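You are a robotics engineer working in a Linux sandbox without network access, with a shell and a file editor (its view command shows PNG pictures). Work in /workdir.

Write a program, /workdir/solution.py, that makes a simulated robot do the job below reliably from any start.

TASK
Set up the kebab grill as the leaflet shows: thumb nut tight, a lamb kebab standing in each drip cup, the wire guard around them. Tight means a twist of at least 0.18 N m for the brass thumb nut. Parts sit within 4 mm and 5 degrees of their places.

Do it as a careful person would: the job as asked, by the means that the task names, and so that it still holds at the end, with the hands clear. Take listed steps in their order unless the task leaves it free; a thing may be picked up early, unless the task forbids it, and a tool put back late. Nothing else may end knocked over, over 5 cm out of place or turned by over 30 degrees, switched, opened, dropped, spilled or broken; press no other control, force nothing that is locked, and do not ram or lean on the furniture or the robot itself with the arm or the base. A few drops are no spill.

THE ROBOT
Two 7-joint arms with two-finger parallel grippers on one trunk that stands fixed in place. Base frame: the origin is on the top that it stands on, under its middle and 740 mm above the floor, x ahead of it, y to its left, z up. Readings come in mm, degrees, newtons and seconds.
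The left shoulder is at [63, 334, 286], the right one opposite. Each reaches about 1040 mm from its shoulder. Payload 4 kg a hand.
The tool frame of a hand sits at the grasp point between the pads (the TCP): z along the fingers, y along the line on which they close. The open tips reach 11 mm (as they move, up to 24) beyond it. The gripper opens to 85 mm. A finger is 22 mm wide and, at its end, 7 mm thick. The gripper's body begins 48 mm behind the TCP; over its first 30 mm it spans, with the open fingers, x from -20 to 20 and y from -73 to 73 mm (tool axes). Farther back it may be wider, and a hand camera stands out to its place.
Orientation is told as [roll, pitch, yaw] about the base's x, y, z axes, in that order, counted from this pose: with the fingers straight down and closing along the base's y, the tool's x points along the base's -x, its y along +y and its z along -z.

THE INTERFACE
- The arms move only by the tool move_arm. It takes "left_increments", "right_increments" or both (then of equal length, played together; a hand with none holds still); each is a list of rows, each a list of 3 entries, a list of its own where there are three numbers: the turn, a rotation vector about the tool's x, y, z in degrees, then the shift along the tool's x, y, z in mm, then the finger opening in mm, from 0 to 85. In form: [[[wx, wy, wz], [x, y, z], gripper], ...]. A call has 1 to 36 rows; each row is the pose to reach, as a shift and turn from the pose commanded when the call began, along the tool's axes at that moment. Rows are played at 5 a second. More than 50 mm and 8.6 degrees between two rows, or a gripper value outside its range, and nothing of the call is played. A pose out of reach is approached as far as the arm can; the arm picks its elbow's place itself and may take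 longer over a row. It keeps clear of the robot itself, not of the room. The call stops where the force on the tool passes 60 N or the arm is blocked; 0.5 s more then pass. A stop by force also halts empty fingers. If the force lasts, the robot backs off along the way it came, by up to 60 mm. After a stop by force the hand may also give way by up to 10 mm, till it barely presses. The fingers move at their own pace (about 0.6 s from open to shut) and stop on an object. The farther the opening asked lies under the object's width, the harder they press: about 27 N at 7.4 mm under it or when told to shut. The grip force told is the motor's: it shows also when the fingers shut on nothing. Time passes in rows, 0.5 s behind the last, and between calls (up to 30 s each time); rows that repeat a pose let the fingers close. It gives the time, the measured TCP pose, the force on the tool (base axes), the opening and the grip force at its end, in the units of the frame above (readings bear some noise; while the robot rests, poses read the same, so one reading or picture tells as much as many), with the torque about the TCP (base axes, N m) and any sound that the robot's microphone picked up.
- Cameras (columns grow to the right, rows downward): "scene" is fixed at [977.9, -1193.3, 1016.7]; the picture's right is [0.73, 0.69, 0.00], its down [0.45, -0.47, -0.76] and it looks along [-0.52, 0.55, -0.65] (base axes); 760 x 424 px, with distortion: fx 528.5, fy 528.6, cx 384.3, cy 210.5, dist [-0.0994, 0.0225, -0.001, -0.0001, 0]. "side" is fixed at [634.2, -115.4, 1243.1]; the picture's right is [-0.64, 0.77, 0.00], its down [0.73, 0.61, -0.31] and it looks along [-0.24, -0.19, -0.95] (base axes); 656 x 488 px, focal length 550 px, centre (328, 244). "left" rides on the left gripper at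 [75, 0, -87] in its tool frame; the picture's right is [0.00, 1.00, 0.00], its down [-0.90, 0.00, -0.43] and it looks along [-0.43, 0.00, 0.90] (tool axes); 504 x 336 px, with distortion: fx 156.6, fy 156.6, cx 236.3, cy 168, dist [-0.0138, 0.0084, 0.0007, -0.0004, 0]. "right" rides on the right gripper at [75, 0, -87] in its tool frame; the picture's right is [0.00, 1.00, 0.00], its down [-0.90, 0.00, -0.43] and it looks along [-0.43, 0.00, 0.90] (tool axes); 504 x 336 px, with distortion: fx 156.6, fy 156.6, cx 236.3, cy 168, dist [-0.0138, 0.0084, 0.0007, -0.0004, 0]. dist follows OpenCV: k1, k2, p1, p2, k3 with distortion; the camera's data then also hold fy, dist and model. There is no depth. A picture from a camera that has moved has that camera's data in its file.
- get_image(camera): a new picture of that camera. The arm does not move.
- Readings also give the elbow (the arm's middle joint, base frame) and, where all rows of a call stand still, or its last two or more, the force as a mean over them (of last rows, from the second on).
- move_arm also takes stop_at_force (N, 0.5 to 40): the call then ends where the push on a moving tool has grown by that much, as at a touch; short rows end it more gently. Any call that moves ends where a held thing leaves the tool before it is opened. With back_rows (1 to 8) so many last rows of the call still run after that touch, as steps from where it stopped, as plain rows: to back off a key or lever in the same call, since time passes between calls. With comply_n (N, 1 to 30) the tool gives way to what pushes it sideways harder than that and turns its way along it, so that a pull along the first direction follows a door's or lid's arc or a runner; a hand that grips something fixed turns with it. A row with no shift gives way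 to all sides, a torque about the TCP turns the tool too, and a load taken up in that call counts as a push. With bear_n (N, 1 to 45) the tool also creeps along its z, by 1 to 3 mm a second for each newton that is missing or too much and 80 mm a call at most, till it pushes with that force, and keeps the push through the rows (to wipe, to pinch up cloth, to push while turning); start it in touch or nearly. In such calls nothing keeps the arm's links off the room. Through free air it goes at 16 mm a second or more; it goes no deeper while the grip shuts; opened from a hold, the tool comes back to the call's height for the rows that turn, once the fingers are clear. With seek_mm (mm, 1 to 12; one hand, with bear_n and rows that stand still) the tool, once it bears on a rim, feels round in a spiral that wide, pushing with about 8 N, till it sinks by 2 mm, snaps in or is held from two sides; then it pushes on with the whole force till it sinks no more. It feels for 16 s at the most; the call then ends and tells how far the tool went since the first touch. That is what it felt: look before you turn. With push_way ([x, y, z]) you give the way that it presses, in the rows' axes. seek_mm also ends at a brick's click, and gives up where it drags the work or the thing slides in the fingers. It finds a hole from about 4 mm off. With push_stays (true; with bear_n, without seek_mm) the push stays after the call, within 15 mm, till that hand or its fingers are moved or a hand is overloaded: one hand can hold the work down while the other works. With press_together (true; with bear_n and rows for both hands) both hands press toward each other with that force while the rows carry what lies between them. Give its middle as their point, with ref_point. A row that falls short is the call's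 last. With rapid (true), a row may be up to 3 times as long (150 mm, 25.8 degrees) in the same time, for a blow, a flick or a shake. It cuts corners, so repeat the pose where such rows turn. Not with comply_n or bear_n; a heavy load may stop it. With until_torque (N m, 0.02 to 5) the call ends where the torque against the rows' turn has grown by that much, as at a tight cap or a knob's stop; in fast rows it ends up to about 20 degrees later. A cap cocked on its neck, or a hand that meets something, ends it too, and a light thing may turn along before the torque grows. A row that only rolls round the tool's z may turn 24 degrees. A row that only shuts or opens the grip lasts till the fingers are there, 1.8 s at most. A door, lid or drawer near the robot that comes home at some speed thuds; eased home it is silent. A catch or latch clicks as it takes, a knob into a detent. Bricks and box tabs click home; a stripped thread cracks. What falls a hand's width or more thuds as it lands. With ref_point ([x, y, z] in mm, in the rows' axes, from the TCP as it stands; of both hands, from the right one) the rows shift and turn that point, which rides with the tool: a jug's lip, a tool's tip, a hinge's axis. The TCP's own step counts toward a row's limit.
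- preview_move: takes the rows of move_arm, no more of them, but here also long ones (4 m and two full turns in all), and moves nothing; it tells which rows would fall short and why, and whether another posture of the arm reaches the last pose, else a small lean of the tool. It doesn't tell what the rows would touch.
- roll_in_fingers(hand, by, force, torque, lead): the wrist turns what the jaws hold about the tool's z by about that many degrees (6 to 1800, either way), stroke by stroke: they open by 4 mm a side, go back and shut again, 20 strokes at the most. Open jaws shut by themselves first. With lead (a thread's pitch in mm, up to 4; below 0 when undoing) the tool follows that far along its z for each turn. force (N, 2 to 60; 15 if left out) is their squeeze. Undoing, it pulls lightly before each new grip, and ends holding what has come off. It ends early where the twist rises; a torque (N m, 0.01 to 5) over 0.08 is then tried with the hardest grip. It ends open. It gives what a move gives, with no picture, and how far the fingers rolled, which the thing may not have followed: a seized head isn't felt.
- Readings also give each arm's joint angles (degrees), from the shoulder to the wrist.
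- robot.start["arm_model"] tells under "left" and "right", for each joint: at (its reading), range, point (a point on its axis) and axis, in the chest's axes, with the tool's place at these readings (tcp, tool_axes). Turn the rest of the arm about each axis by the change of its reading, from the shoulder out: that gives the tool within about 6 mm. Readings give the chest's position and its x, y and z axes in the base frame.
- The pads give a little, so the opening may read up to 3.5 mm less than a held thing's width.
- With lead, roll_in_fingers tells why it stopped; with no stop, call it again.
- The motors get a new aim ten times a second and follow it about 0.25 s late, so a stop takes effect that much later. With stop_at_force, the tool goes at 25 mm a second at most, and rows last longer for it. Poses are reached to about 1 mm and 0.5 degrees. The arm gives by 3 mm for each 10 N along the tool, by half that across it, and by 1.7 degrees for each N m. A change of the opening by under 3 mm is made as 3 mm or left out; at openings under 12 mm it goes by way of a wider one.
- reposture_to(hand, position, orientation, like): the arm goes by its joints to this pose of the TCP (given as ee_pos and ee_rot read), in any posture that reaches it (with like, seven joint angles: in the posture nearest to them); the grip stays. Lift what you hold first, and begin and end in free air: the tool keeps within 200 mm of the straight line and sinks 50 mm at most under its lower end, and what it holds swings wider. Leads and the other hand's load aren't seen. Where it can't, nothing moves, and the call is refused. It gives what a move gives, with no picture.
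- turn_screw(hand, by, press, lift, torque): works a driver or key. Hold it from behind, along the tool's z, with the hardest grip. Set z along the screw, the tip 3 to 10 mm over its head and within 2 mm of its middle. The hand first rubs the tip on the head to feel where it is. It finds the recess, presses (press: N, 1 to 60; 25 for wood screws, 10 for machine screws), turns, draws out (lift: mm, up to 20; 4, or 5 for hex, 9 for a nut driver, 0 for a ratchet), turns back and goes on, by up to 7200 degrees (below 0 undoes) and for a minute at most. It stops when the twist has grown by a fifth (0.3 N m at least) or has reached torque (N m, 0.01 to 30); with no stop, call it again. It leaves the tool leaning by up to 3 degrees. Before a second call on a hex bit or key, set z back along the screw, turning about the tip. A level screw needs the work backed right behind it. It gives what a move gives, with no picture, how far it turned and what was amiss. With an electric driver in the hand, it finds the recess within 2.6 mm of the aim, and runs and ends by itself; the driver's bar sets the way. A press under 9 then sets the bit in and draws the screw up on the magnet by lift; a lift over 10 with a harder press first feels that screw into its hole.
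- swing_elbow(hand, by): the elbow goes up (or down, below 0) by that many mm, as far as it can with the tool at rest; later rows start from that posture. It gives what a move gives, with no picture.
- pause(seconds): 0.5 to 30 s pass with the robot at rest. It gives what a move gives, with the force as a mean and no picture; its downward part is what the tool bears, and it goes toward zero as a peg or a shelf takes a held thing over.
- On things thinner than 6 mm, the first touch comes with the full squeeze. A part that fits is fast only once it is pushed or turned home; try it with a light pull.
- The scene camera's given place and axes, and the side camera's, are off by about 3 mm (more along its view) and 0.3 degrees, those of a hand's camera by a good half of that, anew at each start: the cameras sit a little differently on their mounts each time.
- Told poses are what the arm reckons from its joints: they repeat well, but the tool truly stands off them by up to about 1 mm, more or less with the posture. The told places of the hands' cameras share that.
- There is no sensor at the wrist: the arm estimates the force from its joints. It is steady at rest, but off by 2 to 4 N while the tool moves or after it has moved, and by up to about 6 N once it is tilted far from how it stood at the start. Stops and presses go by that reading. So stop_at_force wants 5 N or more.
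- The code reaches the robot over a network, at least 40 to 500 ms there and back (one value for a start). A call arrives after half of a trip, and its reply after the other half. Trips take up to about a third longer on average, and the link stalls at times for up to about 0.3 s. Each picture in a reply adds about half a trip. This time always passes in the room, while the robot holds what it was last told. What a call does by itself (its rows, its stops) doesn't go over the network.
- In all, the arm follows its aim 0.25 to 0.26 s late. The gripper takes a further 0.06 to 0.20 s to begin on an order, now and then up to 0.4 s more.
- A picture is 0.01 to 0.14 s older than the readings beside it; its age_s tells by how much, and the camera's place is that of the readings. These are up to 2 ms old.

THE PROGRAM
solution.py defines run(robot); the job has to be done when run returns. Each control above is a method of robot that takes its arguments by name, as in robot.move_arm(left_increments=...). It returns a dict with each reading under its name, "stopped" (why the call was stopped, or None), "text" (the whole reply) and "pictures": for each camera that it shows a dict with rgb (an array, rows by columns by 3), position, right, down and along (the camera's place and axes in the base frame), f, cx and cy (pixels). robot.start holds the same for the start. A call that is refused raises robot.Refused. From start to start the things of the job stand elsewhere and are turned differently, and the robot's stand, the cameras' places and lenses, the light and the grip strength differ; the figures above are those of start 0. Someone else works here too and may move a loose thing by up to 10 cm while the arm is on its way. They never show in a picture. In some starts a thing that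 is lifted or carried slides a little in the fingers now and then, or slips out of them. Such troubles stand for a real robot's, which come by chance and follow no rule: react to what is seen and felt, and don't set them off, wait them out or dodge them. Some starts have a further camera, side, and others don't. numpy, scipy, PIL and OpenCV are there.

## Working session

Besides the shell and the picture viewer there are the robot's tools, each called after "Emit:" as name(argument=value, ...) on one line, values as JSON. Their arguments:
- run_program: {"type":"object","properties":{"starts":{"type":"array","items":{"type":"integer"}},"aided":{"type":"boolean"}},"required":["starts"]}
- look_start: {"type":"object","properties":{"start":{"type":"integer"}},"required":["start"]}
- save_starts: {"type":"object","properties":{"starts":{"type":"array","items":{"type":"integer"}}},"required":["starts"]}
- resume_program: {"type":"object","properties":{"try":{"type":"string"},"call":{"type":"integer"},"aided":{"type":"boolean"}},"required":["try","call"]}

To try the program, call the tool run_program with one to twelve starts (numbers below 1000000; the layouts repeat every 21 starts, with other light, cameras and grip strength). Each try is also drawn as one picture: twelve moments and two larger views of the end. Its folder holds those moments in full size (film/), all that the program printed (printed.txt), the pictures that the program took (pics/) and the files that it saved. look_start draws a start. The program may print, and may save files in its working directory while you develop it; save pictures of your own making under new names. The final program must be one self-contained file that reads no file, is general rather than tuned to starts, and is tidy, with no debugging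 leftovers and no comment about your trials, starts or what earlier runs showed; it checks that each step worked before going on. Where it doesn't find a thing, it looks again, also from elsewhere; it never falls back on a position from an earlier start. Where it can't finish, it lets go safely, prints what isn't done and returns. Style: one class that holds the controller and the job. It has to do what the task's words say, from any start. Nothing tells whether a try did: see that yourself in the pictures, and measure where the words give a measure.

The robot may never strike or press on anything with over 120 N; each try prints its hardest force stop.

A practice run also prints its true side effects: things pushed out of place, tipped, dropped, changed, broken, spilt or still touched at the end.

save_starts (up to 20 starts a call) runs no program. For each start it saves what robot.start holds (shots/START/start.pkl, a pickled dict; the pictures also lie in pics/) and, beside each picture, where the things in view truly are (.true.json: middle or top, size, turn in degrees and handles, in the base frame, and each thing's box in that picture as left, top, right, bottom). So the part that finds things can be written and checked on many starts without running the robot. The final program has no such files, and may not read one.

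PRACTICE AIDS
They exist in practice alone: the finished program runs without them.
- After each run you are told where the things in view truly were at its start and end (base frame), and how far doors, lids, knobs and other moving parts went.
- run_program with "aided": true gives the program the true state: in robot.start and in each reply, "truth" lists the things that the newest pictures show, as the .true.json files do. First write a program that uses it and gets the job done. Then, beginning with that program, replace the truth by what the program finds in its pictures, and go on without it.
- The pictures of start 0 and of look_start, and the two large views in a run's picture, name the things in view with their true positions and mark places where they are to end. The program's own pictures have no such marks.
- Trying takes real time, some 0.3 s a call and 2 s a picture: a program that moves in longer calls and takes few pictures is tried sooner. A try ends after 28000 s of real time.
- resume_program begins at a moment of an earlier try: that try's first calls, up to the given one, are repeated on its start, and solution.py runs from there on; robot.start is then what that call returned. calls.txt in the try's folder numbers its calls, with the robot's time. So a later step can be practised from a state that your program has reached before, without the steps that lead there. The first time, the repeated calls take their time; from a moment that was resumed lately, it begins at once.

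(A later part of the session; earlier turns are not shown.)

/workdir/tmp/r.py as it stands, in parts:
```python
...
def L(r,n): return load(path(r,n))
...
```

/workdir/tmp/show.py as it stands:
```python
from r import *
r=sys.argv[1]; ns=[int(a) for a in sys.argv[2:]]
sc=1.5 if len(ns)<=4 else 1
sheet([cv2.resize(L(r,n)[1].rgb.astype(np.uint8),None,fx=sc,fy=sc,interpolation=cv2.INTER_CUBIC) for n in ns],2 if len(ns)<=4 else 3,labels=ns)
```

Emit:
run_program(starts=[0,2,3,8,11,16], aided=true)

```text
start 0: the program ran to its end; ended at 916 s after 441 calls; force stops 0; side effects: none; picture: runs/032_start0/film.png
truly, at the start (base frame, mm): orange grill base middle [245.0, -250.0, 102.0], turned 90.0 degrees; ceramic ring middle [215.0, -429.0, 19.0], turned 90.0 degrees; glass tube middle [215.0, -651.0, 75.0], turned 90.0 degrees; tube cap middle [141.0, -486.0, 7.0], turned -152.0 degrees; drip cup middle [381.0, -707.0, 18.0], turned 43.0 degrees; lamb kebab middle [383.0, -79.0, 100.0], turned 90.0 degrees; drip cup middle [418.0, -583.0, 27.0], turned -111.0 degrees; lamb kebab middle [323.0, -82.0, 100.0], turned 140.0 degrees; drip cup middle [375.0, -503.0, 27.0], turned 90.0 degrees; lamb kebab middle [263.0, -79.0, 100.0], turned -170.0 degrees; drip cup middle [455.0, -317.0, 17.0], turned -89.0 degrees; lamb kebab middle [207.0, -83.0, 100.0], turned -120.0 degrees; drip cup middle [298.0, -682.0, 27.0], turned -149.0 degrees; lamb kebab middle [357.0, -31.0, 100.0], turned -70.0 degrees; drip cup middle [131.0, -666.0, 17.0], turned -108.0 degrees; lamb kebab middle [297.0, -27.0, 100.0], turned -20.0 degrees
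truly, at the end (base frame, mm): orange grill base middle [245.0, -250.0, 102.0], turned 90.0 degrees; ceramic ring middle [245.0, -249.0, 56.0], turned 161.0 degrees; glass tube middle [244.0, -249.0, 123.0], turned -80.0 degrees; tube cap middle [244.0, -250.0, 189.0], turned -42.0 degrees; drip cup middle [230.0, -317.0, 65.0], turned 140.0 degrees; lamb kebab middle [383.0, -79.0, 100.0], turned 90.0 degrees; drip cup middle [184.0, -220.0, 65.0], turned -41.0 degrees; lamb kebab middle [323.0, -82.0, 100.0], turned 140.0 degrees; drip cup middle [229.0, -184.0, 65.0], turned -179.0 degrees; lamb kebab middle [263.0, -79.0, 100.0], turned -170.0 degrees; drip cup middle [288.0, -303.0, 65.0], turned -39.0 degrees; lamb kebab middle [207.0, -83.0, 100.0], turned -120.0 degrees; drip cup middle [183.0, -280.0, 65.0], turned -68.0 degrees; lamb kebab middle [357.0, -31.0, 100.0], turned -70.0 degrees; drip cup middle [145.0, -593.0, 17.0], turned 103.0 degrees; lamb kebab middle [297.0, -27.0, 100.0], turned -20.0 degrees
Not done: 2 cup, 7 kebab, 1 guard (the cup is not in its place: it was not found)

start 2: the program ran to its end; ended at 172 s after 94 calls; force stops 0; side effects: none; picture: runs/032_start2/film.png
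truly, at the start (base frame, mm): orange grill base middle [243.0, -292.0, 102.0], turned 89.0 degrees; ceramic ring middle [145.0, -490.0, 14.0], turned 110.0 degrees; glass tube middle [245.0, -841.0, 23.0], turned 180.0 degrees; tube cap middle [223.0, -524.0, 17.0], turned -95.0 degrees; drip cup middle [404.0, -757.0, 21.0], turned 179.0 degrees; lamb kebab middle [383.0, -129.0, 100.0], turned 90.0 degrees; drip cup middle [417.0, -627.0, 27.0], turned -69.0 degrees; lamb kebab middle [323.0, -132.0, 100.0], turned 140.0 degrees; drip cup middle [375.0, -553.0, 27.0], turned 90.0 degrees; lamb kebab middle [263.0, -129.0, 100.0], turned -170.0 degrees; drip cup middle [450.0, -313.0, 17.0], turned -48.0 degrees; lamb kebab middle [207.0, -133.0, 100.0], turned -120.0 degrees; drip cup middle [321.0, -639.0, 27.0], turned 62.0 degrees; lamb kebab middle [357.0, -81.0, 100.0], turned -70.0 degrees; drip cup middle [156.0, -613.0, 22.0], turned -175.0 degrees; lamb kebab middle [297.0, -77.0, 100.0], turned -20.0 degrees
truly, at the end (base frame, mm): orange grill base middle [271.0, -301.0, 102.0], turned 104.0 degrees; ceramic ring middle [144.0, -493.0, 14.0], turned 104.0 degrees; glass tube middle [245.0, -841.0, 23.0], turned 180.0 degrees; tube cap middle [222.0, -530.0, 17.0], turned -95.0 degrees; drip cup middle [404.0, -760.0, 22.0], turned 179.0 degrees; lamb kebab middle [383.0, -129.0, 100.0], turned 90.0 degrees; drip cup middle [416.0, -632.0, 27.0], turned -68.0 degrees; lamb kebab middle [323.0, -132.0, 100.0], turned 140.0 degrees; drip cup middle [374.0, -558.0, 27.0], turned 90.0 degrees; lamb kebab middle [263.0, -129.0, 100.0], turned -170.0 degrees; drip cup middle [450.0, -313.0, 17.0], turned -48.0 degrees; lamb kebab middle [207.0,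 -133.0, 100.0], turned -120.0 degrees; drip cup middle [321.0, -644.0, 27.0], turned 62.0 degrees; lamb kebab middle [357.0, -81.0, 100.0], turned -70.0 degrees; drip cup middle [155.0, -615.0, 22.0], turned -179.0 degrees; lamb kebab middle [297.0, -77.0, 100.0], turned -20.0 degrees
Not done: 1 ring, 1 tube, 1 cap, 1 nut, 7 cup, 7 kebab, 1 guard (the ring is not in its place: no hand gets a grip on a ring)

start 3: the program ran to its end; ended at 1706 s after 858 calls; force stops 0; side effects: grill cage on the floor; picture: runs/032_start3/film.png
truly, at the start (base frame, mm): orange grill base middle [195.0, 150.0, 102.0], turned 90.0 degrees; ceramic ring middle [165.0, -29.0, 19.0], turned 90.0 degrees; glass tube middle [204.0, -246.0, 75.0], turned -99.0 degrees; tube cap middle [165.0, -103.0, 17.0], turned 90.0 degrees; drip cup middle [273.0, -268.0, 27.0], turned 82.0 degrees; lamb kebab middle [333.0, 321.0, 100.0], turned 90.0 degrees; drip cup middle [222.0, -350.0, 17.0], turned 28.0 degrees; lamb kebab middle [273.0, 318.0, 100.0], turned 140.0 degrees; drip cup middle [325.0, -103.0, 27.0], turned 90.0 degrees; lamb kebab middle [213.0, 321.0, 100.0], turned -170.0 degrees; drip cup middle [403.0, -72.0, 17.0], turned 38.0 degrees; lamb kebab middle [157.0, 317.0, 100.0], turned -120.0 degrees; drip cup middle [85.0, -162.0, 17.0], turned 118.0 degrees; lamb kebab middle [307.0, 369.0, 100.0], turned -70.0 degrees; drip cup middle [245.0, -177.0, 27.0], turned 90.0 degrees; lamb kebab middle [247.0, 373.0, 100.0], turned -20.0 degrees
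truly, at the end (base frame, mm): orange grill base middle [195.0, 150.0, 102.0], turned 89.0 degrees; ceramic ring middle [195.0, 150.0, 56.0], turned -141.0 degrees; glass tube middle [195.0, 150.0, 123.0], turned -160.0 degrees; tube cap middle [195.0, 150.0, 189.0], turned 113.0 degrees; drip cup middle [263.0, 149.0, 65.0], turned -7.0 degrees; lamb kebab middle [183.0, 82.0, 148.0], turned 20.0 degrees; drip cup middle [134.0, 179.0, 65.0], turned -138.0 degrees; lamb kebab middle [239.0, 96.0, 148.0], turned 0.0 degrees; drip cup middle [237.0, 96.0, 65.0], turned -20.0 degrees; lamb kebab middle [134.0, 120.0, 148.0], turned 91.0 degrees; drip cup middle [181.0, 217.0, 65.0], turned 7.0 degrees; lamb kebab middle [178.0, 221.0, 148.0], turned 170.0 degrees; drip cup middle [179.0, 84.0, 65.0], turned 62.0 degrees; lamb kebab middle [233.0, 204.0, 148.0], turned -10.0 degrees; drip cup middle [133.0, 121.0, 65.0], turned 21.0 degrees; lamb kebab middle [261.0, 152.0, 148.0], turned -1.0 degrees
Not done: 1 guard (the guard is not in its place: the left hand was stopped on its way (stopped in row 6 (left hand): the held thing left the tool; the commanded pose is now the measured one))

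start 8: the program ran to its end; ended at 1522 s after 806 calls; force stops 0; side effects: none; picture: runs/032_start8/film.png
truly, at the start (base frame, mm): orange grill base middle [245.0, -300.0, 102.0], turned 90.0 degrees; ceramic ring middle [142.0, -583.0, 9.0], turned -47.0 degrees; glass tube middle [232.0, -697.0, 75.0], turned -167.0 degrees; tube cap middle [151.0, -489.0, 9.0], turned -49.0 degrees; drip cup middle [408.0, -757.0, 18.0], turned -129.0 degrees; lamb kebab middle [384.0, -134.0, 100.0], turned 87.0 degrees; drip cup middle [228.0, -789.0, 17.0], turned -59.0 degrees; lamb kebab middle [324.0, -133.0, 100.0], turned 137.0 degrees; drip cup middle [434.0, -548.0, 22.0], turned 97.0 degrees; lamb kebab middle [264.0, -127.0, 100.0], turned -173.0 degrees; drip cup middle [442.0, -359.0, 17.0], turned 5.0 degrees; lamb kebab middle [208.0, -128.0, 100.0], turned -123.0 degrees; drip cup middle [311.0, -717.0, 27.0], turned 113.0 degrees; lamb kebab middle [361.0, -85.0, 100.0], turned -73.0 degrees; drip cup middle [152.0, -667.0, 18.0], turned 62.0 degrees; lamb kebab middle [302.0, -77.0, 100.0], turned -23.0 degrees
truly, at the end (base frame, mm): orange grill base middle [245.0, -300.0, 102.0], turned 90.0 degrees; ceramic ring middle [245.0, -300.0, 56.0], turned -118.0 degrees; glass tube middle [246.0, -299.0, 123.0], turned -67.0 degrees; tube cap middle [246.0, -300.0, 189.0], turned -72.0 degrees; drip cup middle [185.0, -329.0, 65.0], turned 101.0 degrees; lamb kebab middle [228.0, -363.0, 148.0], turned 57.0 degrees; drip cup middle [287.0, -353.0, 65.0], turned -70.0 degrees; lamb kebab middle [233.0, -235.0, 148.0], turned -143.0 degrees; drip cup middle [314.0, -300.0, 65.0], turned -132.0 degrees; lamb kebab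 middle [282.0, -247.0, 148.0], turned -152.0 degrees; drip cup middle [229.0, -233.0, 65.0], turned -20.0 degrees; lamb kebab middle [181.0, -332.0, 148.0], turned -133.0 degrees; drip cup middle [183.0, -271.0, 65.0], turned -168.0 degrees; lamb kebab middle [182.0, -276.0, 148.0], turned -173.0 degrees; drip cup middle [231.0, -366.0, 65.0], turned 10.0 degrees; lamb kebab middle [271.0, 12.0, 13.0], turned -106.0 degrees
Not done: 1 kebab, 1 guard (the kebab is not in its place: it was not found)

start 11: the program ran to its end; ended at 1223 s after 581 calls; force stops 0; side effects: none; picture: runs/032_start11/film.png
truly, at the start (base frame, mm): orange grill base middle [245.0, 200.0, 102.0], turned 90.0 degrees; ceramic ring middle [144.0, 7.0, 9.0], turned 175.0 degrees; glass tube middle [283.0, -202.0, 75.0], turned -21.0 degrees; tube cap middle [220.0, -72.0, 17.0], turned -120.0 degrees; drip cup middle [437.0, -199.0, 18.0], turned -56.0 degrees; lamb kebab middle [383.0, 371.0, 100.0], turned 90.0 degrees; drip cup middle [396.0, -297.0, 17.0], turned -101.0 degrees; lamb kebab middle [323.0, 368.0, 100.0], turned 140.0 degrees; drip cup middle [434.0, -93.0, 22.0], turned -129.0 degrees; lamb kebab middle [263.0, 371.0, 100.0], turned -170.0 degrees; drip cup middle [434.0, 11.0, 22.0], turned 102.0 degrees; lamb kebab middle [207.0, 367.0, 100.0], turned -120.0 degrees; drip cup middle [226.0, -274.0, 17.0], turned -166.0 degrees; lamb kebab middle [357.0, 419.0, 100.0], turned -70.0 degrees; drip cup middle [145.0, -259.0, 17.0], turned -6.0 degrees; lamb kebab middle [297.0, 423.0, 100.0], turned -20.0 degrees
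truly, at the end (base frame, mm): orange grill base middle [244.0, 201.0, 102.0], turned 91.0 degrees; ceramic ring middle [244.0, 201.0, 56.0], turned 116.0 degrees; glass tube middle [243.0, 200.0, 123.0], turned -90.0 degrees; tube cap middle [244.0, 201.0, 189.0], turned -48.0 degrees; drip cup middle [230.0, 134.0, 65.0], turned -172.0 degrees; lamb kebab middle [288.0, 151.0, 148.0], turned -40.0 degrees; drip cup middle [183.0, 170.0, 65.0], turned -21.0 degrees; lamb kebab middle [283.0, 252.0, 148.0], turned 142.0 degrees; drip cup middle [313.0, 201.0, 65.0], turned -8.0 degrees; lamb kebab middle [312.0, 199.0, 148.0], turned 159.0 degrees; drip cup middle [287.0, 148.0, 65.0], turned -143.0 degrees; lamb kebab middle [180.0, 232.0, 148.0], turned 180.0 degrees; drip cup middle [183.0, 229.0, 65.0], turned 18.0 degrees; lamb kebab middle [230.0, 132.0, 148.0], turned 100.0 degrees; drip cup middle [287.0, 255.0, 65.0], turned -26.0 degrees; lamb kebab middle [183.0, 175.0, 148.0], turned 111.0 degrees

start 16: the program ran to its end; ended at 179 s after 104 calls; force stops 0; side effects: none; picture: runs/032_start16/film.png
truly, at the start (base frame, mm): orange grill base middle [245.0, 600.0, 102.0], turned 90.0 degrees; ceramic ring middle [215.0, 421.0, 19.0], turned 90.0 degrees; glass tube middle [215.0, 199.0, 75.0], turned 90.0 degrees; tube cap middle [155.0, 350.0, 12.0], turned 79.0 degrees; drip cup middle [391.0, 161.0, 27.0], turned -108.0 degrees; lamb kebab middle [383.0, 771.0, 100.0], turned 90.0 degrees; drip cup middle [143.0, 196.0, 17.0], turned 180.0 degrees; lamb kebab middle [323.0, 768.0, 100.0], turned 140.0 degrees; drip cup middle [385.0, 303.0, 27.0], turned 92.0 degrees; lamb kebab middle [263.0, 771.0, 100.0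], turned -170.0 degrees; drip cup middle [435.0, 637.0, 17.0], turned 153.0 degrees; lamb kebab middle [207.0, 767.0, 100.0], turned -120.0 degrees; drip cup middle [187.0, 126.0, 17.0], turned 158.0 degrees; lamb kebab middle [357.0, 819.0, 100.0], turned -70.0 degrees; drip cup middle [271.0, 121.0, 17.0], turned -57.0 degrees; lamb kebab middle [297.0, 823.0, 100.0], turned -20.0 degrees
truly, at the end (base frame, mm): orange grill base middle [245.0, 600.0, 102.0], turned 90.0 degrees; ceramic ring middle [246.0, 600.0, 57.0], turned 51.0 degrees; glass tube middle [245.0, 600.0, 123.0], turned -90.0 degrees; tube cap middle [155.0, 350.0, 12.0], turned 79.0 degrees; drip cup middle [391.0, 161.0, 27.0], turned -108.0 degrees; lamb kebab middle [383.0, 771.0, 100.0], turned 90.0 degrees; drip cup middle [143.0, 196.0, 17.0], turned 180.0 degrees; lamb kebab middle [323.0, 768.0, 100.0], turned 140.0 degrees; drip cup middle [385.0, 303.0, 27.0], turned 92.0 degrees; lamb kebab middle [263.0, 771.0, 100.0], turned -170.0 degrees; drip cup middle [435.0, 637.0, 17.0], turned 153.0 degrees; lamb kebab middle [207.0, 767.0, 100.0], turned -120.0 degrees; drip cup middle [187.0, 126.0, 17.0], turned 158.0 degrees; lamb kebab middle [357.0, 819.0, 100.0], turned -70.0 degrees; drip cup middle [271.0, 121.0, 17.0], turned -57.0 degrees; lamb kebab middle [297.0, 823.0, 100.0], turned -20.0 degrees
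Not done: 1 cap, 1 nut, 7 cup, 7 kebab, 1 guard (the cap is not in its place: no hand gets a grip on a cap)
```

```bash
cd /workdir/runs && for s in 2 16; do echo "== $s"; cut -c1-420 032_start$s/log.txt; done; echo; echo == 0; grep -n -E '!!|--|choose|parts' 032_start0/log.txt | cut -c1-330
```

```text
== 2
[14|2] grill [ 240.8 -293.1    0. ] -0.8
[28|3] cal right 4 [  3.2   5.  -16.8] [ 240.2 -289.1    0. ] 1.6
[49|3] cal left 4 [  1.4   4.1 -10.8] [ 245.1 -288.1    0. ] 4.0
[131|15] parts (array([ 292.3, -592.3]), 0) kebab[356.5 -86.9  10. ]/0:0.93 kebab[ 205.8 -138.4   10. ]/0:0.93 kebab[234.1 -80.   10. ]/0:0.92 kebab[ 259.1 -131.2   10. ]/0:0.91 kebab[296.8 -79.8  10. ]/0:0.89 kebab[ 319.7 -136.2   10. ]/0:0.83 kebab[ 379.1 -130.6   10. ]/0:0.82 tube[ 241.6 -909.5   39.9]/90:0.80 cap[ 220.3 -528.3   28.2]/3:0.72 cup[ 414.  -630.7   25.9]/1:0.71 nut[ 209.9 -764.6   16.5]/5:0.70 cup[ 4
[131|15] -- survey 25
[131|15] == choose ring[ 143.4 -490.7   17.7]/9 seat None final right score 9.6 lean 40
[145|15] examine [26] ring[ 152.9 -499.1   16.1]/10 moved [ 9.5 -8.4 -1.6] [98.] 
[147|15] examine [26, 27] ring[ 155.5 -500.    20.7]/13 moved [ 2.6 -0.9  4.5] [92. 72.] 
[158|15] take !! FAILED op 68.0 F [-0.7, 0.6, 0.7] stop 
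[164|18] parts (array([ 292.3, -592.3]), 0) kebab[356.5 -86.9  10. ]/0:0.93 kebab[ 205.8 -138.4   10. ]/0:0.93 kebab[234.1 -80.   10. ]/0:0.92 kebab[ 259.1 -131.2   10. ]/0:0.91 kebab[296.8 -79.8  10. ]/0:0.89 kebab[ 319.7 -136.2   10. ]/0:0.83 kebab[ 379.1 -130.6   10. ]/0:0.82 tube[ 241.6 -909.5   39.9]/90:0.80 cup[ 414.  -630.7   25.9]/1:0.71 nut[ 209.9 -764.6   16.5]/5:0.70 cup[ 447.6 -314.1   11.8]/1:0.69 cup[ 3
[164|18] -- search 29
[164|20] !! choose raised RuntimeError('no hand gets a grip on a ring')
[164|20] -- recover 29
[164|21] !! choose raised RuntimeError('no hand gets a grip on a ring')
[164|21] !! install raised RuntimeError('the ring is not in its place: no hand gets a grip on a ring')
[172|21] END ring:1 tube:1 cap:1 nut:1 cup:7 kebab:7 guard:1
== 16
[15|2] grill [242.  599.3   0. ] 0.2
[27|3] cal left 4 [-0.8 -1.5 -3.4] [244.7 600.2   0. ] 0.1
[73|15] parts (array([295. , 309.1]), 0) kebab[207.7 765.5  10. ]/0:1.21 kebab[298.1 824.7  10. ]/0:1.09 kebab[235.4 824.8  10. ]/0:1.07 kebab[357.4 817.2  10. ]/0:1.03 kebab[320.5 768.   10. ]/0:1.01 kebab[260.  772.6  10. ]/0:0.92 kebab[379.5 773.2  10. ]/0:0.91 cup[270.9 119.9   0.1]/2:0.80 ring[214.5 421.4   9.9]/2:0.79 nut[297.4 239.3   8.5]/2:0.79 cup[391.2 159.3  10.4]/3:0.76 cap[156.3 350.1   4.8]/15:0.71 cup
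[73|15] -- survey 21
[73|15] == choose ring[214.5 421.4   9.9]/2 seat None final left score 10.1 lean 44
[88|15] examine [22] ring[214.3 420.9  10. ]/0 moved [-0.2 -0.5  0.1] [93.] 
[90|15] examine [22, 23] ring[214.3 421.1  10. ]/0 moved [0.  0.2 0. ] [93. 91.] 
[99|15] take ok op 51.1 F [1.2, 1.1, -3.1] stop 
[103|15] hold 24 foot moved [0.1 0.6 0.1] turned [0. 0. 0.] 55
[103|15] track 24 [245.4 599.6   0. ] 0.2 shows 2.59
[103|15] target [ 0.6 -0.6  0. ]
[122|15] lower height -0.2 op 51.1 F [1.6, 0.3, 1.7] stop stopped in row 17 (left hand) 
[130|16] track 25 [244.7 600.    0. ] 0.1 shows 3.74
[130|16] seated 25 ring[245.  599.6  48. ]/0 [ 0.3 -0.4  0. ] [58.] 
[130|16] == choose tube[215.  198.5  10.1]/0 seat None final left score 14.5 lean 15
[135|16] examine [26] tube[221.2 199.9  10.2]/3 moved [6.2 1.4 0. ] [102.] 
[137|16] examine [26, 27] tube[214.6 199.2  10. ]/0 moved [-6.6 -0.7 -0.2] [47. 63.] 
[147|16] take ok op 44.8 F [0.6, 0.4, -3.0] stop 
[154|16] hold 28 foot moved [ 1.  -0.3 -0.1] turned [ 0.   0.4 -0. ] 58
[154|16] track 28 [244.4 600.2   0. ] 0.1 shows 2.70
[154|16] target [-0.3  0.2  0. ]
[168|16] lower height -0.1 op 44.8 F [0.2, -0.8, 1.1] stop stopped in row 14 (left hand 
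[173|16] track 29 [244.9 600.1   0. ] 0.1 shows 3.39
[173|16] seated 29 tube[244.1 600.3  58. ]/0 [-0.8  0.3  0. ] [43.] 
[173|18] !! choose raised RuntimeError('no hand gets a grip on a cap')
[173|18] -- recover 29
[173|20] !! choose raised RuntimeError('no hand gets a grip on a cap')
[173|20] !! install raised RuntimeError('the cap is not in its place: no hand gets a grip on a cap')
[179|20] END ring:0 tube:0 cap:1 nut:1 cup:7 kebab:7 guard:1

== 0
4:[87|14] parts (array([ 293.8, -541.3]), 0) kebab[207.8 -85.4  10. ]/0:1.18 kebab[298.5 -26.4  10. ]/0:1.05 kebab[357.8 -34.3  10. ]/0:1.05 kebab[320.7 -83.1  10. ]/0:1.04 kebab[236.1 -25.9  10. ]/0:1.04 kebab[379.9 -78.3  10. ]/0:0.95 kebab[260.4 -78.   10. ]/0:0.90 cap[ 139.4 -485.9    0.3]/3:0.86 ring[ 213.9 -428.3    9.7]/2
5:[87|14] -- survey 25
6:[87|14] == choose ring[ 213.9 -428.3    9.7]/2 seat None final right score 9.9 lean 44
16:[146|15] == choose tube[ 213.4 -652.3    9.7]/0 seat None final right score 14.2 lean 0
26:[187|16] == choose cap[ 139.4 -485.9    0.3]/3 seat None final right score 13.0 lean 30
36:[224|17] == choose nut[ 162.3 -733.2   -1. ]/7 seat None final right score 11.9 lean 15
48:[463|18] == choose cup[ 297.  -683.8    9.5]/2 seat 4 final right score 9.5 lean 54
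58:[513|20] == choose cup[ 295.1 -502.3    9. ]/2 seat 3 final right score 14.0 lean 38
62:[536|20] !! follow raised RuntimeError('the right hand was stopped on its way (stopped in row 4 (right hand): the held thing left the tool; the commanded pose is now the measured one)')
63:[536|20] !! put raised RuntimeError('the right hand was stopped on its way (stopped in row 4 (right hand): the held thing left the tool; the commanded pose is now the measured one)')
64:[545|21] parts (array([ 293.8, -541.3]), 0) kebab[207.8 -85.4  10. ]/0:1.18 kebab[298.5 -26.4  10. ]/0:1.05 kebab[357.8 -34.3  10. ]/0:1.05 kebab[320.7 -83.1  10. ]/0:1.04 kebab[236.1 -25.9  10. ]/0:1.04 kebab[379.9 -78.3  10. ]/0:0.95 kebab[260.4 -78.   10. ]/0:0.90 cup[ 418.4 -583.2    8.3]/3:0.74 cup[ 379.9 -707.3    1.3]/
65:[545|21] -- search 49
66:[545|21] -- recover 49
67:[545|21] == choose cup[ 418.4 -583.2    8.3]/3 seat 3 final right score 14.0 lean 38
77:[589|23] == choose cup[ 379.9 -707.3    1.3]/2 seat 5 final right score 14.7 lean 30
87:[628|24] == choose cup[ 374.4 -504.5    9.2]/2 seat 2 final left score 11.0 lean 46
97:[683|26] == choose cup[ 127.9 -666.1    0.3]/3 seat 6 final right score 15.9 lean 22
100:[701|26] !! lift raised RuntimeError('the cup slipped out')
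101:[701|26] !! take raised RuntimeError('the cup slipped out')
102:[709|26] parts (array([ 293.8, -541.3]), 0) kebab[207.8 -85.4  10. ]/0:1.18 kebab[298.5 -26.4  10. ]/0:1.05 kebab[357.8 -34.3  10. ]/0:1.05 kebab[320.7 -83.1  10. ]/0:1.04 kebab[236.1 -25.9  10. ]/0:1.04 kebab[379.9 -78.3  10. ]/0:0.95 kebab[260.4 -78.   10. ]/0:0.90 cup[ 454.6 -317.9   -0.2]/1:0.66 guard[278.3 191.   -0.7]/
103:[709|26] -- search 65
104:[709|26] -- recover 65
105:[709|26] == choose cup[ 454.6 -317.9   -0.2]/1 seat 6 final right score 15.9 lean 22
115:[743|27] == choose cup[ 144.8 -598.5   -4.8]/21 seat 1 final right score 14.8 lean 30
117:[750|28] examine [70, 71] cup[ 142.4 -587.1    0. ]/0 moved [-3.   6.5  6.6] [37. 22.] !! MISSING
118:[750|28] take !! FAILED op 31.6 F [-2.2, -0.6, 0.5] stop 
119:[757|28] parts (array([ 293.8, -541.3]), 0) kebab[207.8 -85.4  10. ]/0:1.18 kebab[298.5 -26.4  10. ]/0:1.05 kebab[357.8 -34.3  10. ]/0:1.05 kebab[320.7 -83.1  10. ]/0:1.04 kebab[236.1 -25.9  10. ]/0:1.04 kebab[379.9 -78.3  10. ]/0:0.95 kebab[260.4 -78.   10. ]/0:0.90 guard[278.3 191.   -0.7]/1:0.53 cup[ 279.6 -373.7   -3.7]/
120:[757|28] -- search 73
121:[757|29] == choose cup[ 136.  -589.1   -4.6]/26 seat 1 final right score 15.8 lean 22
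123:[770|29] examine [74, 75] cup[ 142.3 -581.6   -4.7]/33 moved [-3.5  7.   4.4] [44. 22.] !! MISSING
124:[770|29] take !! FAILED op 31.6 F [-2.1, 0.9, -0.5] stop 
125:[778|29] parts (array([ 293.8, -541.3]), 0) kebab[207.8 -85.4  10. ]/0:1.18 kebab[298.5 -26.4  10. ]/0:1.05 kebab[357.8 -34.3  10. ]/0:1.05 kebab[320.7 -83.1  10. ]/0:1.04 kebab[236.1 -25.9  10. ]/0:1.04 kebab[379.9 -78.3  10. ]/0:0.95 kebab[260.4 -78.   10. ]/0:0.90 guard[278.3 191.   -0.7]/1:0.53 cup[ 279.6 -373.7   -3.7]/
126:[778|29] -- search 77
127:[778|29] == choose cup[ 135.3 -587.1   -1.7]/28 seat 1 final right score 15.8 lean 22
129:[791|30] examine [78, 79] cup[ 141.6 -581.2   -4.9]/33 moved [-4.2  7.2  4.3] [45. 23.] !! MISSING
130:[791|30] take !! FAILED op 31.6 F [-1.6, -1.1, -1.0] stop 
131:[800|31] parts (array([ 293.8, -541.3]), 0) kebab[207.8 -85.4  10. ]/0:1.18 kebab[298.5 -26.4  10. ]/0:1.05 kebab[357.8 -34.3  10. ]/0:1.05 kebab[320.7 -83.1  10. ]/0:1.04 kebab[236.1 -25.9  10. ]/0:1.04 kebab[379.9 -78.3  10. ]/0:0.95 kebab[260.4 -78.   10. ]/0:0.90 guard[278.3 191.   -0.7]/1:0.53 cup[ 279.6 -373.7   -3.7]/
132:[800|31] -- search 81
133:[800|32] == choose cup[ 134.9 -587.3   -2. ]/29 seat 1 final right score 15.8 lean 22
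135:[814|32] examine [82, 83] cup[ 144.2 -588.5    0. ]/0 moved [-0.9 -0.1  9.3] [30. 29.] !! MISSING
136:[814|32] take !! FAILED op 31.6 F [-1.9, -0.4, -0.2] stop 
137:[823|33] parts (array([ 293.8, -541.3]), 0) kebab[207.8 -85.4  10. ]/0:1.18 kebab[298.5 -26.4  10. ]/0:1.05 kebab[357.8 -34.3  10. ]/0:1.05 kebab[320.7 -83.1  10. ]/0:1.04 kebab[236.1 -25.9  10. ]/0:1.04 kebab[379.9 -78.3  10. ]/0:0.95 kebab[260.4 -78.   10. ]/0:0.90 guard[278.3 191.   -0.7]/1:0.53 cup[ 279.6 -373.7   -3.7]/
138:[823|33] -- search 85
139:[823|34] == choose cup[ 134.9 -587.9   -0.6]/30 seat 1 final right score 15.8 lean 22
141:[837|35] examine [86, 87] cup[ 142.  -581.5   -5.1]/32 moved [-3.5  7.2  4.3] [44. 24.] !! MISSING
142:[837|35] take !! FAILED op 31.6 F [-1.7, 0.7, -1.2] stop 
143:[845|35] parts (array([ 293.8, -541.3]), 0) kebab[207.8 -85.4  10. ]/0:1.18 kebab[298.5 -26.4  10. ]/0:1.05 kebab[357.8 -34.3  10. ]/0:1.05 kebab[320.7 -83.1  10. ]/0:1.04 kebab[236.1 -25.9  10. ]/0:1.04 kebab[379.9 -78.3  10. ]/0:0.95 kebab[260.4 -78.   10. ]/0:0.90 guard[278.3 191.   -0.7]/1:0.53 cup[ 279.6 -373.7   -3.7]/
144:[845|35] -- search 89
145:[845|36] == choose cup[ 134.7 -587.    -1.5]/30 seat 1 final right score 15.8 lean 22
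147:[858|36] examine [90, 91] cup[ 144.  -588.6    0. ]/0 moved [-1.3  0.3  8.9] [30. 23.] !! MISSING
148:[858|36] take !! FAILED op 31.6 F [-2.0, -1.0, -0.7] stop 
149:[867|37] parts (array([ 293.8, -541.3]), 0) kebab[207.8 -85.4  10. ]/0:1.18 kebab[298.5 -26.4  10. ]/0:1.05 kebab[357.8 -34.3  10. ]/0:1.05 kebab[320.7 -83.1  10. ]/0:1.04 kebab[236.1 -25.9  10. ]/0:1.04 kebab[379.9 -78.3  10. ]/0:0.95 kebab[260.4 -78.   10. ]/0:0.90 guard[278.3 191.   -0.7]/1:0.53 cup[ 279.6 -373.7   -3.7]/
150:[867|37] -- search 93
151:[867|38] == choose cup[ 134.9 -586.9   -1.7]/30 seat 1 final right score 15.8 lean 22
153:[881|38] examine [94, 95] cup[ 141.7 -581.    -5.3]/33 moved [-3.7  7.6  3.8] [47. 23.] !! MISSING
154:[881|38] take !! FAILED op 31.6 F [-1.3, 0.3, 0.2] stop 
155:[890|39] parts (array([ 293.8, -541.3]), 0) kebab[207.8 -85.4  10. ]/0:1.18 kebab[298.5 -26.4  10. ]/0:1.05 kebab[357.8 -34.3  10. ]/0:1.05 kebab[320.7 -83.1  10. ]/0:1.04 kebab[236.1 -25.9  10. ]/0:1.04 kebab[379.9 -78.3  10. ]/0:0.95 kebab[260.4 -78.   10. ]/0:0.90 guard[278.3 191.   -0.7]/1:0.53 cup[ 279.6 -373.7   -3.7]/
156:[890|39] -- search 97
157:[890|40] == choose cup[ 135.3 -586.5   -0.4]/30 seat 1 final right score 15.8 lean 22
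159:[904|40] examine [98, 99] cup[ 144.3 -588.4    0. ]/0 moved [-0.4  0.6  9. ] [30. 28.] !! MISSING
160:[904|40] take !! FAILED op 31.6 F [-4.6, -0.7, 0.4] stop 
161:[913|41] parts (array([ 293.8, -541.3]), 0) kebab[207.8 -85.4  10. ]/0:1.18 kebab[298.5 -26.4  10. ]/0:1.05 kebab[357.8 -34.3  10. ]/0:1.05 kebab[320.7 -83.1  10. ]/0:1.04 kebab[236.1 -25.9  10. ]/0:1.04 kebab[379.9 -78.3  10. ]/0:0.95 kebab[260.4 -78.   10. ]/0:0.90 guard[278.3 191.   -0.7]/1:0.53 cup[ 279.6 -373.7   -3.7]/
162:[913|41] -- search 101
163:[913|41] !! install raised RuntimeError('the cup is not in its place: it was not found')
```

View /workdir/runs/032_start2/film.png

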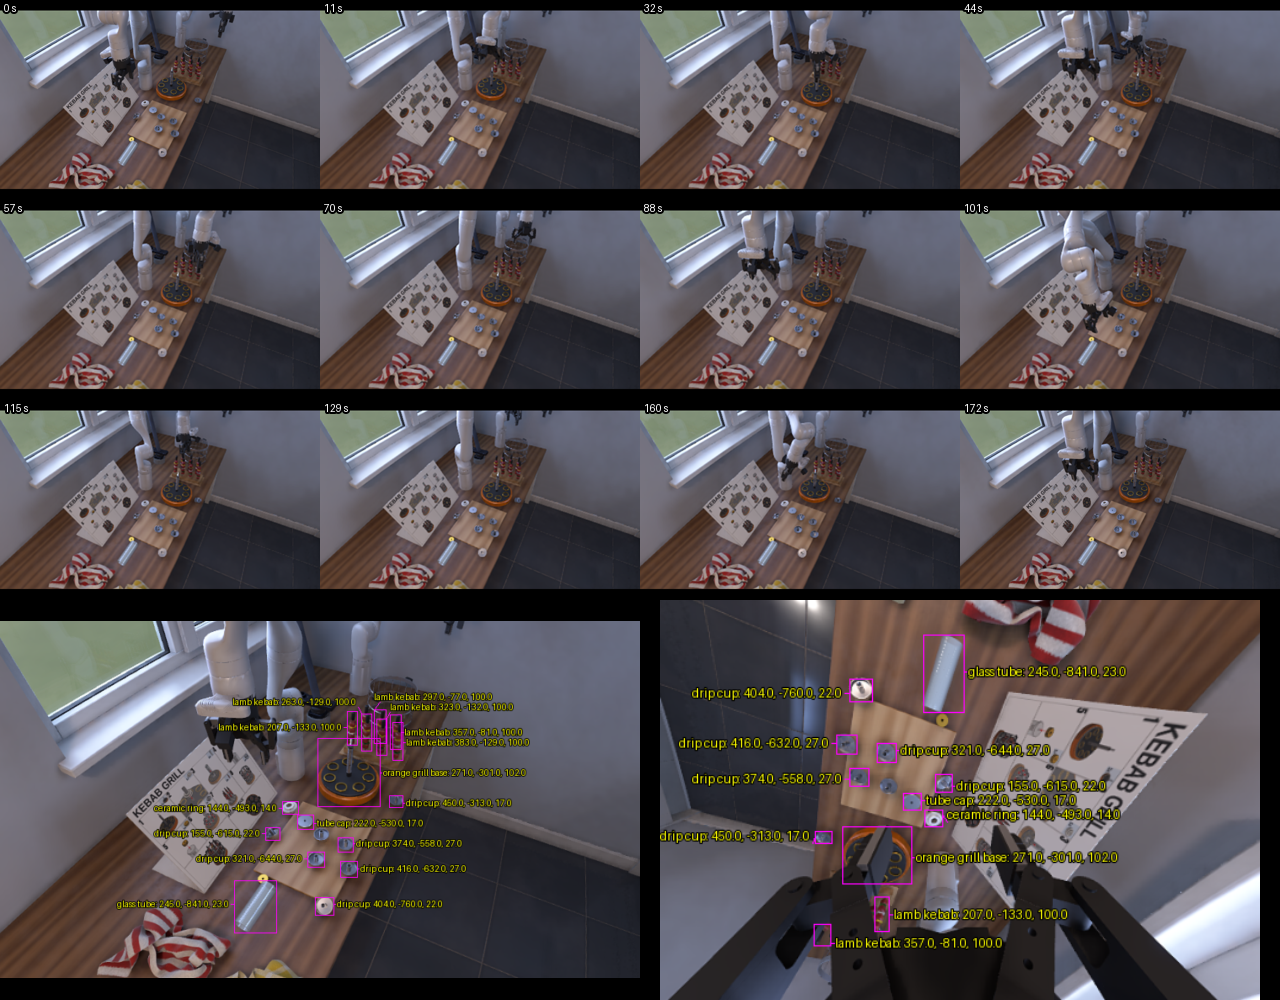

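```bash
cd /workdir/tmp && ls ../runs/032_start2/*.pkl | head -12; python - <<'E'
from r import *
for n in range(1,30):
    A,v=L('032_start2',n)
    b=[t for t in v.truth or [] if 'base' in t['name']]
    print(n,v.file.split('/')[-1],round(A.now['time']),v.camera,b and (b[0]['middle'] if 'middle' in b[0] else b[0], b[0].get('turn')), A.now[v.camera+'_ee_pos'])
E
python show.py 032_start2 1 2 3 4 5 6 7 8 9; cat ../runs/032_start2/calls.txt | head -50 | cut -c1-160
```

```text
../runs/032_start2/001_find_grill.pkl
../runs/032_start2/002_check_camera.pkl
../runs/032_start2/003_check_camera.pkl
../runs/032_start2/004_check_camera.pkl
../runs/032_start2/005_check_camera.pkl
../runs/032_start2/006_check_camera.pkl
../runs/032_start2/007_check_camera.pkl
../runs/032_start2/008_check_camera.pkl
../runs/032_start2/009_check_camera.pkl
../runs/032_start2/010_survey.pkl
../runs/032_start2/011_survey.pkl
../runs/032_start2/012_survey.pkl
1 001_find_grill.pkl 14 right ({'name': 'orange grill base', 'centre': [243.0, -292.0, 102.0], 'size': [214.0, 214.0, 204.0], 'yaw': 89.0, 'tilt': 0, 'foot_top_z': [0.0, 204.0]}, None) [197.4, -290.4, 306.7]
2 002_check_camera.pkl 19 right ({'name': 'orange grill base', 'centre': [298.0, -323.0, 102.0], 'size': [214.0, 214.0, 204.0], 'yaw': 83.0, 'tilt': 0, 'foot_top_z': [0.0, 204.0]}, None) [325.2, -276.2, 254.9]
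3 003_check_camera.pkl 22 right ({'name': 'orange grill base', 'centre': [298.0, -323.0, 102.0], 'size': [214.0, 214.0, 204.0], 'yaw': 83.0, 'tilt': 0, 'foot_top_z': [0.0, 204.0]}, None) [324.1, -276.2, 254.4]
4 004_check_camera.pkl 25 right ({'name': 'orange grill base', 'centre': [298.0, -323.0, 102.0], 'size': [214.0, 214.0, 204.0], 'yaw': 83.0, 'tilt': 0, 'foot_top_z': [0.0, 204.0]}, None) [324.3, -276.1, 254.4]
5 005_check_camera.pkl 28 right ({'name': 'orange grill base', 'centre': [298.0, -323.0, 102.0], 'size': [214.0, 214.0, 204.0], 'yaw': 83.0, 'tilt': 0, 'foot_top_z': [0.0, 204.0]}, None) [324.6, -276.3, 254.6]
6 006_check_camera.pkl 41 left ({'name': 'orange grill base', 'centre': [298.0, -323.0, 102.0], 'size': [214.0, 214.0, 204.0], 'yaw': 83.0, 'tilt': 0, 'foot_top_z': [0.0, 204.0]}, None) [221.5, -227.5, 255.4]
7 007_check_camera.pkl 44 left ({'name': 'orange grill base', 'centre': [298.0, -323.0, 102.0], 'size': [214.0, 214.0, 204.0], 'yaw': 83.0, 'tilt': 0, 'foot_top_z': [0.0, 204.0]}, None) [222.1, -227.2, 255.2]
8 008_check_camera.pkl 46 left ({'name': 'orange grill base', 'centre': [298.0, -323.0, 102.0], 'size': [214.0, 214.0, 204.0], 'yaw': 83.0, 'tilt': 0, 'foot_top_z': [0.0, 204.0]}, None) [221.7, -227.0, 255.3]
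9 009_check_camera.pkl 49 left ({'name': 'orange grill base', 'centre': [298.0, -323.0, 102.0], 'size': [214.0, 214.0, 204.0], 'yaw': 83.0, 'tilt': 0, 'foot_top_z': [0.0, 204.0]}, None) [221.8, -227.1, 255.1]
10 010_survey.pkl 66 right ({'name': 'orange grill base', 'centre': [298.0, -323.0, 102.0], 'size': [214.0, 214.0, 204.0], 'yaw': 83.0, 'tilt': 0, 'foot_top_z': [0.0, 204.0]}, None) [221.5, 201.6, 250.8]
11 011_survey.pkl 78 left ({'name': 'orange grill base', 'centre': [298.0, -323.0, 102.0], 'size': [214.0, 214.0, 204.0], 'yaw': 83.0, 'tilt': 0, 'foot_top_z': [0.0, 204.0]}, None) [308.0, 201.3, 251.4]
12 012_survey.pkl 80 left ({'name': 'orange grill base', 'centre': [298.0, -323.0, 102.0], 'size': [214.0, 214.0, 204.0], 'yaw': 83.0, 'tilt': 0, 'foot_top_z': [0.0, 204.0]}, None) [308.1, 40.5, 250.5]
13 013_survey.pkl 82 left ({'name': 'orange grill base', 'centre': [298.0, -323.0, 102.0], 'size': [214.0, 214.0, 204.0], 'yaw': 83.0, 'tilt': 0, 'foot_top_z': [0.0, 204.0]}, None) [127.8, 42.0, 251.8]
14 014_survey.pkl 83 left ({'name': 'orange grill base', 'centre': [298.0, -323.0, 102.0], 'size': [214.0, 214.0, 204.0], 'yaw': 83.0, 'tilt': 0, 'foot_top_z': [0.0, 204.0]}, None) [128.1, -119.0, 251.5]
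15 015_survey.pkl 85 left ({'name': 'orange grill base', 'centre': [298.0, -323.0, 102.0], 'size': [214.0, 214.0, 204.0], 'yaw': 83.0, 'tilt': 0, 'foot_top_z': [0.0, 204.0]}, None) [308.7, -118.1, 251.2]
16 016_survey.pkl 91 right ({'name': 'orange grill base', 'centre': [298.0, -323.0, 102.0], 'size': [214.0, 214.0, 204.0], 'yaw': 83.0, 'tilt': 0, 'foot_top_z': [0.0, 204.0]}, None) [308.4, -458.4, 250.0]
17 017_survey.pkl 93 right ({'name': 'orange grill base', 'centre': [298.0, -323.0, 102.0], 'size': [214.0, 214.0, 204.0], 'yaw': 83.0, 'tilt': 0, 'foot_top_z': [0.0, 204.0]}, None) [195.4, -458.5, 254.6]
18 018_survey.pkl 96 right ({'name': 'orange grill base', 'centre': [298.0, -323.0, 102.0], 'size': [214.0, 214.0, 204.0], 'yaw': 83.0, 'tilt': 0, 'foot_top_z': [0.0, 204.0]}, None) [128.4, -618.4, 250.6]
19 019_survey.pkl 100 right ({'name': 'orange grill base', 'centre': [298.0, -323.0, 102.0], 'size': [214.0, 214.0, 204.0], 'yaw': 83.0, 'tilt': 0, 'foot_top_z': [0.0, 204.0]}, None) [308.8, -618.1, 250.6]
20 020_survey.pkl 103 right ({'name': 'orange grill base', 'centre': [298.0, -323.0, 102.0], 'size': [214.0, 214.0, 204.0], 'yaw': 83.0, 'tilt': 0, 'foot_top_z': [0.0, 204.0]}, None) [308.8, -778.4, 251.0]
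21 021_survey.pkl 105 right ({'name': 'orange grill base', 'centre': [298.0, -323.0, 102.0], 'size': [214.0, 214.0, 204.0], 'yaw': 83.0, 'tilt': 0, 'foot_top_z': [0.0, 204.0]}, None) [128.3, -778.1, 251.4]
22 022_view_rack.pkl 114 right ({'name': 'orange grill base', 'centre': [298.0, -323.0, 102.0], 'size': [214.0, 214.0, 204.0], 'yaw': 83.0, 'tilt': 0, 'foot_top_z': [0.0, 204.0]}, None) [201.8, -186.3, 260.7]
23 023_view_rack.pkl 117 right ({'name': 'orange grill base', 'centre': [298.0, -323.0, 102.0], 'size': [214.0, 214.0, 204.0], 'yaw': 83.0, 'tilt': 0, 'foot_top_z': [0.0, 204.0]}, None) [291.8, -186.1, 261.1]
24 024_view_rack.pkl 120 right ({'name': 'orange grill base', 'centre': [298.0, -323.0, 102.0], 'size': [214.0, 214.0, 204.0], 'yaw': 83.0, 'tilt': 0, 'foot_top_z': [0.0, 204.0]}, None) [292.4, -36.2, 261.6]
25 025_view_rack.pkl 131 right ({'name': 'orange grill base', 'centre': [298.0, -323.0, 102.0], 'size': [214.0, 214.0, 204.0], 'yaw': 83.0, 'tilt': 0, 'foot_top_z': [0.0, 204.0]}, None) [201.6, -36.5, 260.5]
26 026_take_ring.pkl 145 right ({'name': 'orange grill base', 'centre': [268.0, -316.0, 113.0], 'size': [214.0, 214.0, 204.0], 'yaw': 105.0, 'tilt': 8, 'foot_top_z': [-7.0, 234.0]}, None) [128.3, -487.7, 147.1]
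27 027_take_ring.pkl 147 right ({'name': 'orange grill base', 'centre': [271.0, -301.0, 102.0], 'size': [214.0, 214.0, 204.0], 'yaw': 104.0, 'tilt': 0, 'foot_top_z': [0.0, 204.0]}, None) [153.1, -502.3, 107.1]
28 028_search_ring.pkl 160 right ({'name': 'orange grill base', 'centre': [271.0, -301.0, 102.0], 'size': [214.0, 214.0, 204.0], 'yaw': 104.0, 'tilt': 0, 'foot_top_z': [0.0, 204.0]}, None) [155.8, -456.1, 226.5]
29 029_search_ring.pkl 164 right ({'name': 'orange grill base', 'centre': [271.0, -301.0, 102.0], 'size': [214.0, 214.0, 204.0], 'yaw': 104.0, 'tilt': 0, 'foot_top_z': [0.0, 204.0]}, None) [154.1, -490.1, 219.4]
1 0.8 s move_arm
2 1.8 s move_arm
3 5.6 s move_arm
4 8.2 s move_arm
5 11.4 s move_arm
6 14.4 s move_arm
7 14.4 s get_image
8 19.1 s move_arm
9 19.2 s get_image
10 22.1 s move_arm
11 22.4 s get_image
12 25.2 s move_arm
13 25.3 s get_image
14 28.1 s move_arm
15 28.2 s get_image
16 31.7 s move_arm
17 34.9 s move_arm
18 37.9 s move_arm
19 40.7 s move_arm
20 40.8 s get_image
21 43.6 s move_arm
22 43.7 s get_image
23 46.5 s move_arm
24 46.6 s get_image
25 49.4 s move_arm
26 49.5 s get_image
27 53.7 s move_arm
28 57.4 s move_arm
29 60.7 s move_arm
30 63.8 s move_arm
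31 65.9 s swing_elbow
32 66.0 s get_image
33 69.6 s move_arm
34 72.8 s move_arm
35 75.7 s move_arm
36 77.5 s move_arm
37 77.6 s get_image
38 79.5 s move_arm
39 79.6 s get_image
40 81.5 s move_arm
41 81.6 s get_image
42 83.3 s move_arm
43 83.4 s get_image
44 85.3 s move_arm
45 85.4 s get_image
46 88.4 s move_arm
47 91.4 s move_arm
48 91.5 s get_image
49 92.9 s move_arm
50 93.0 s get_image
```

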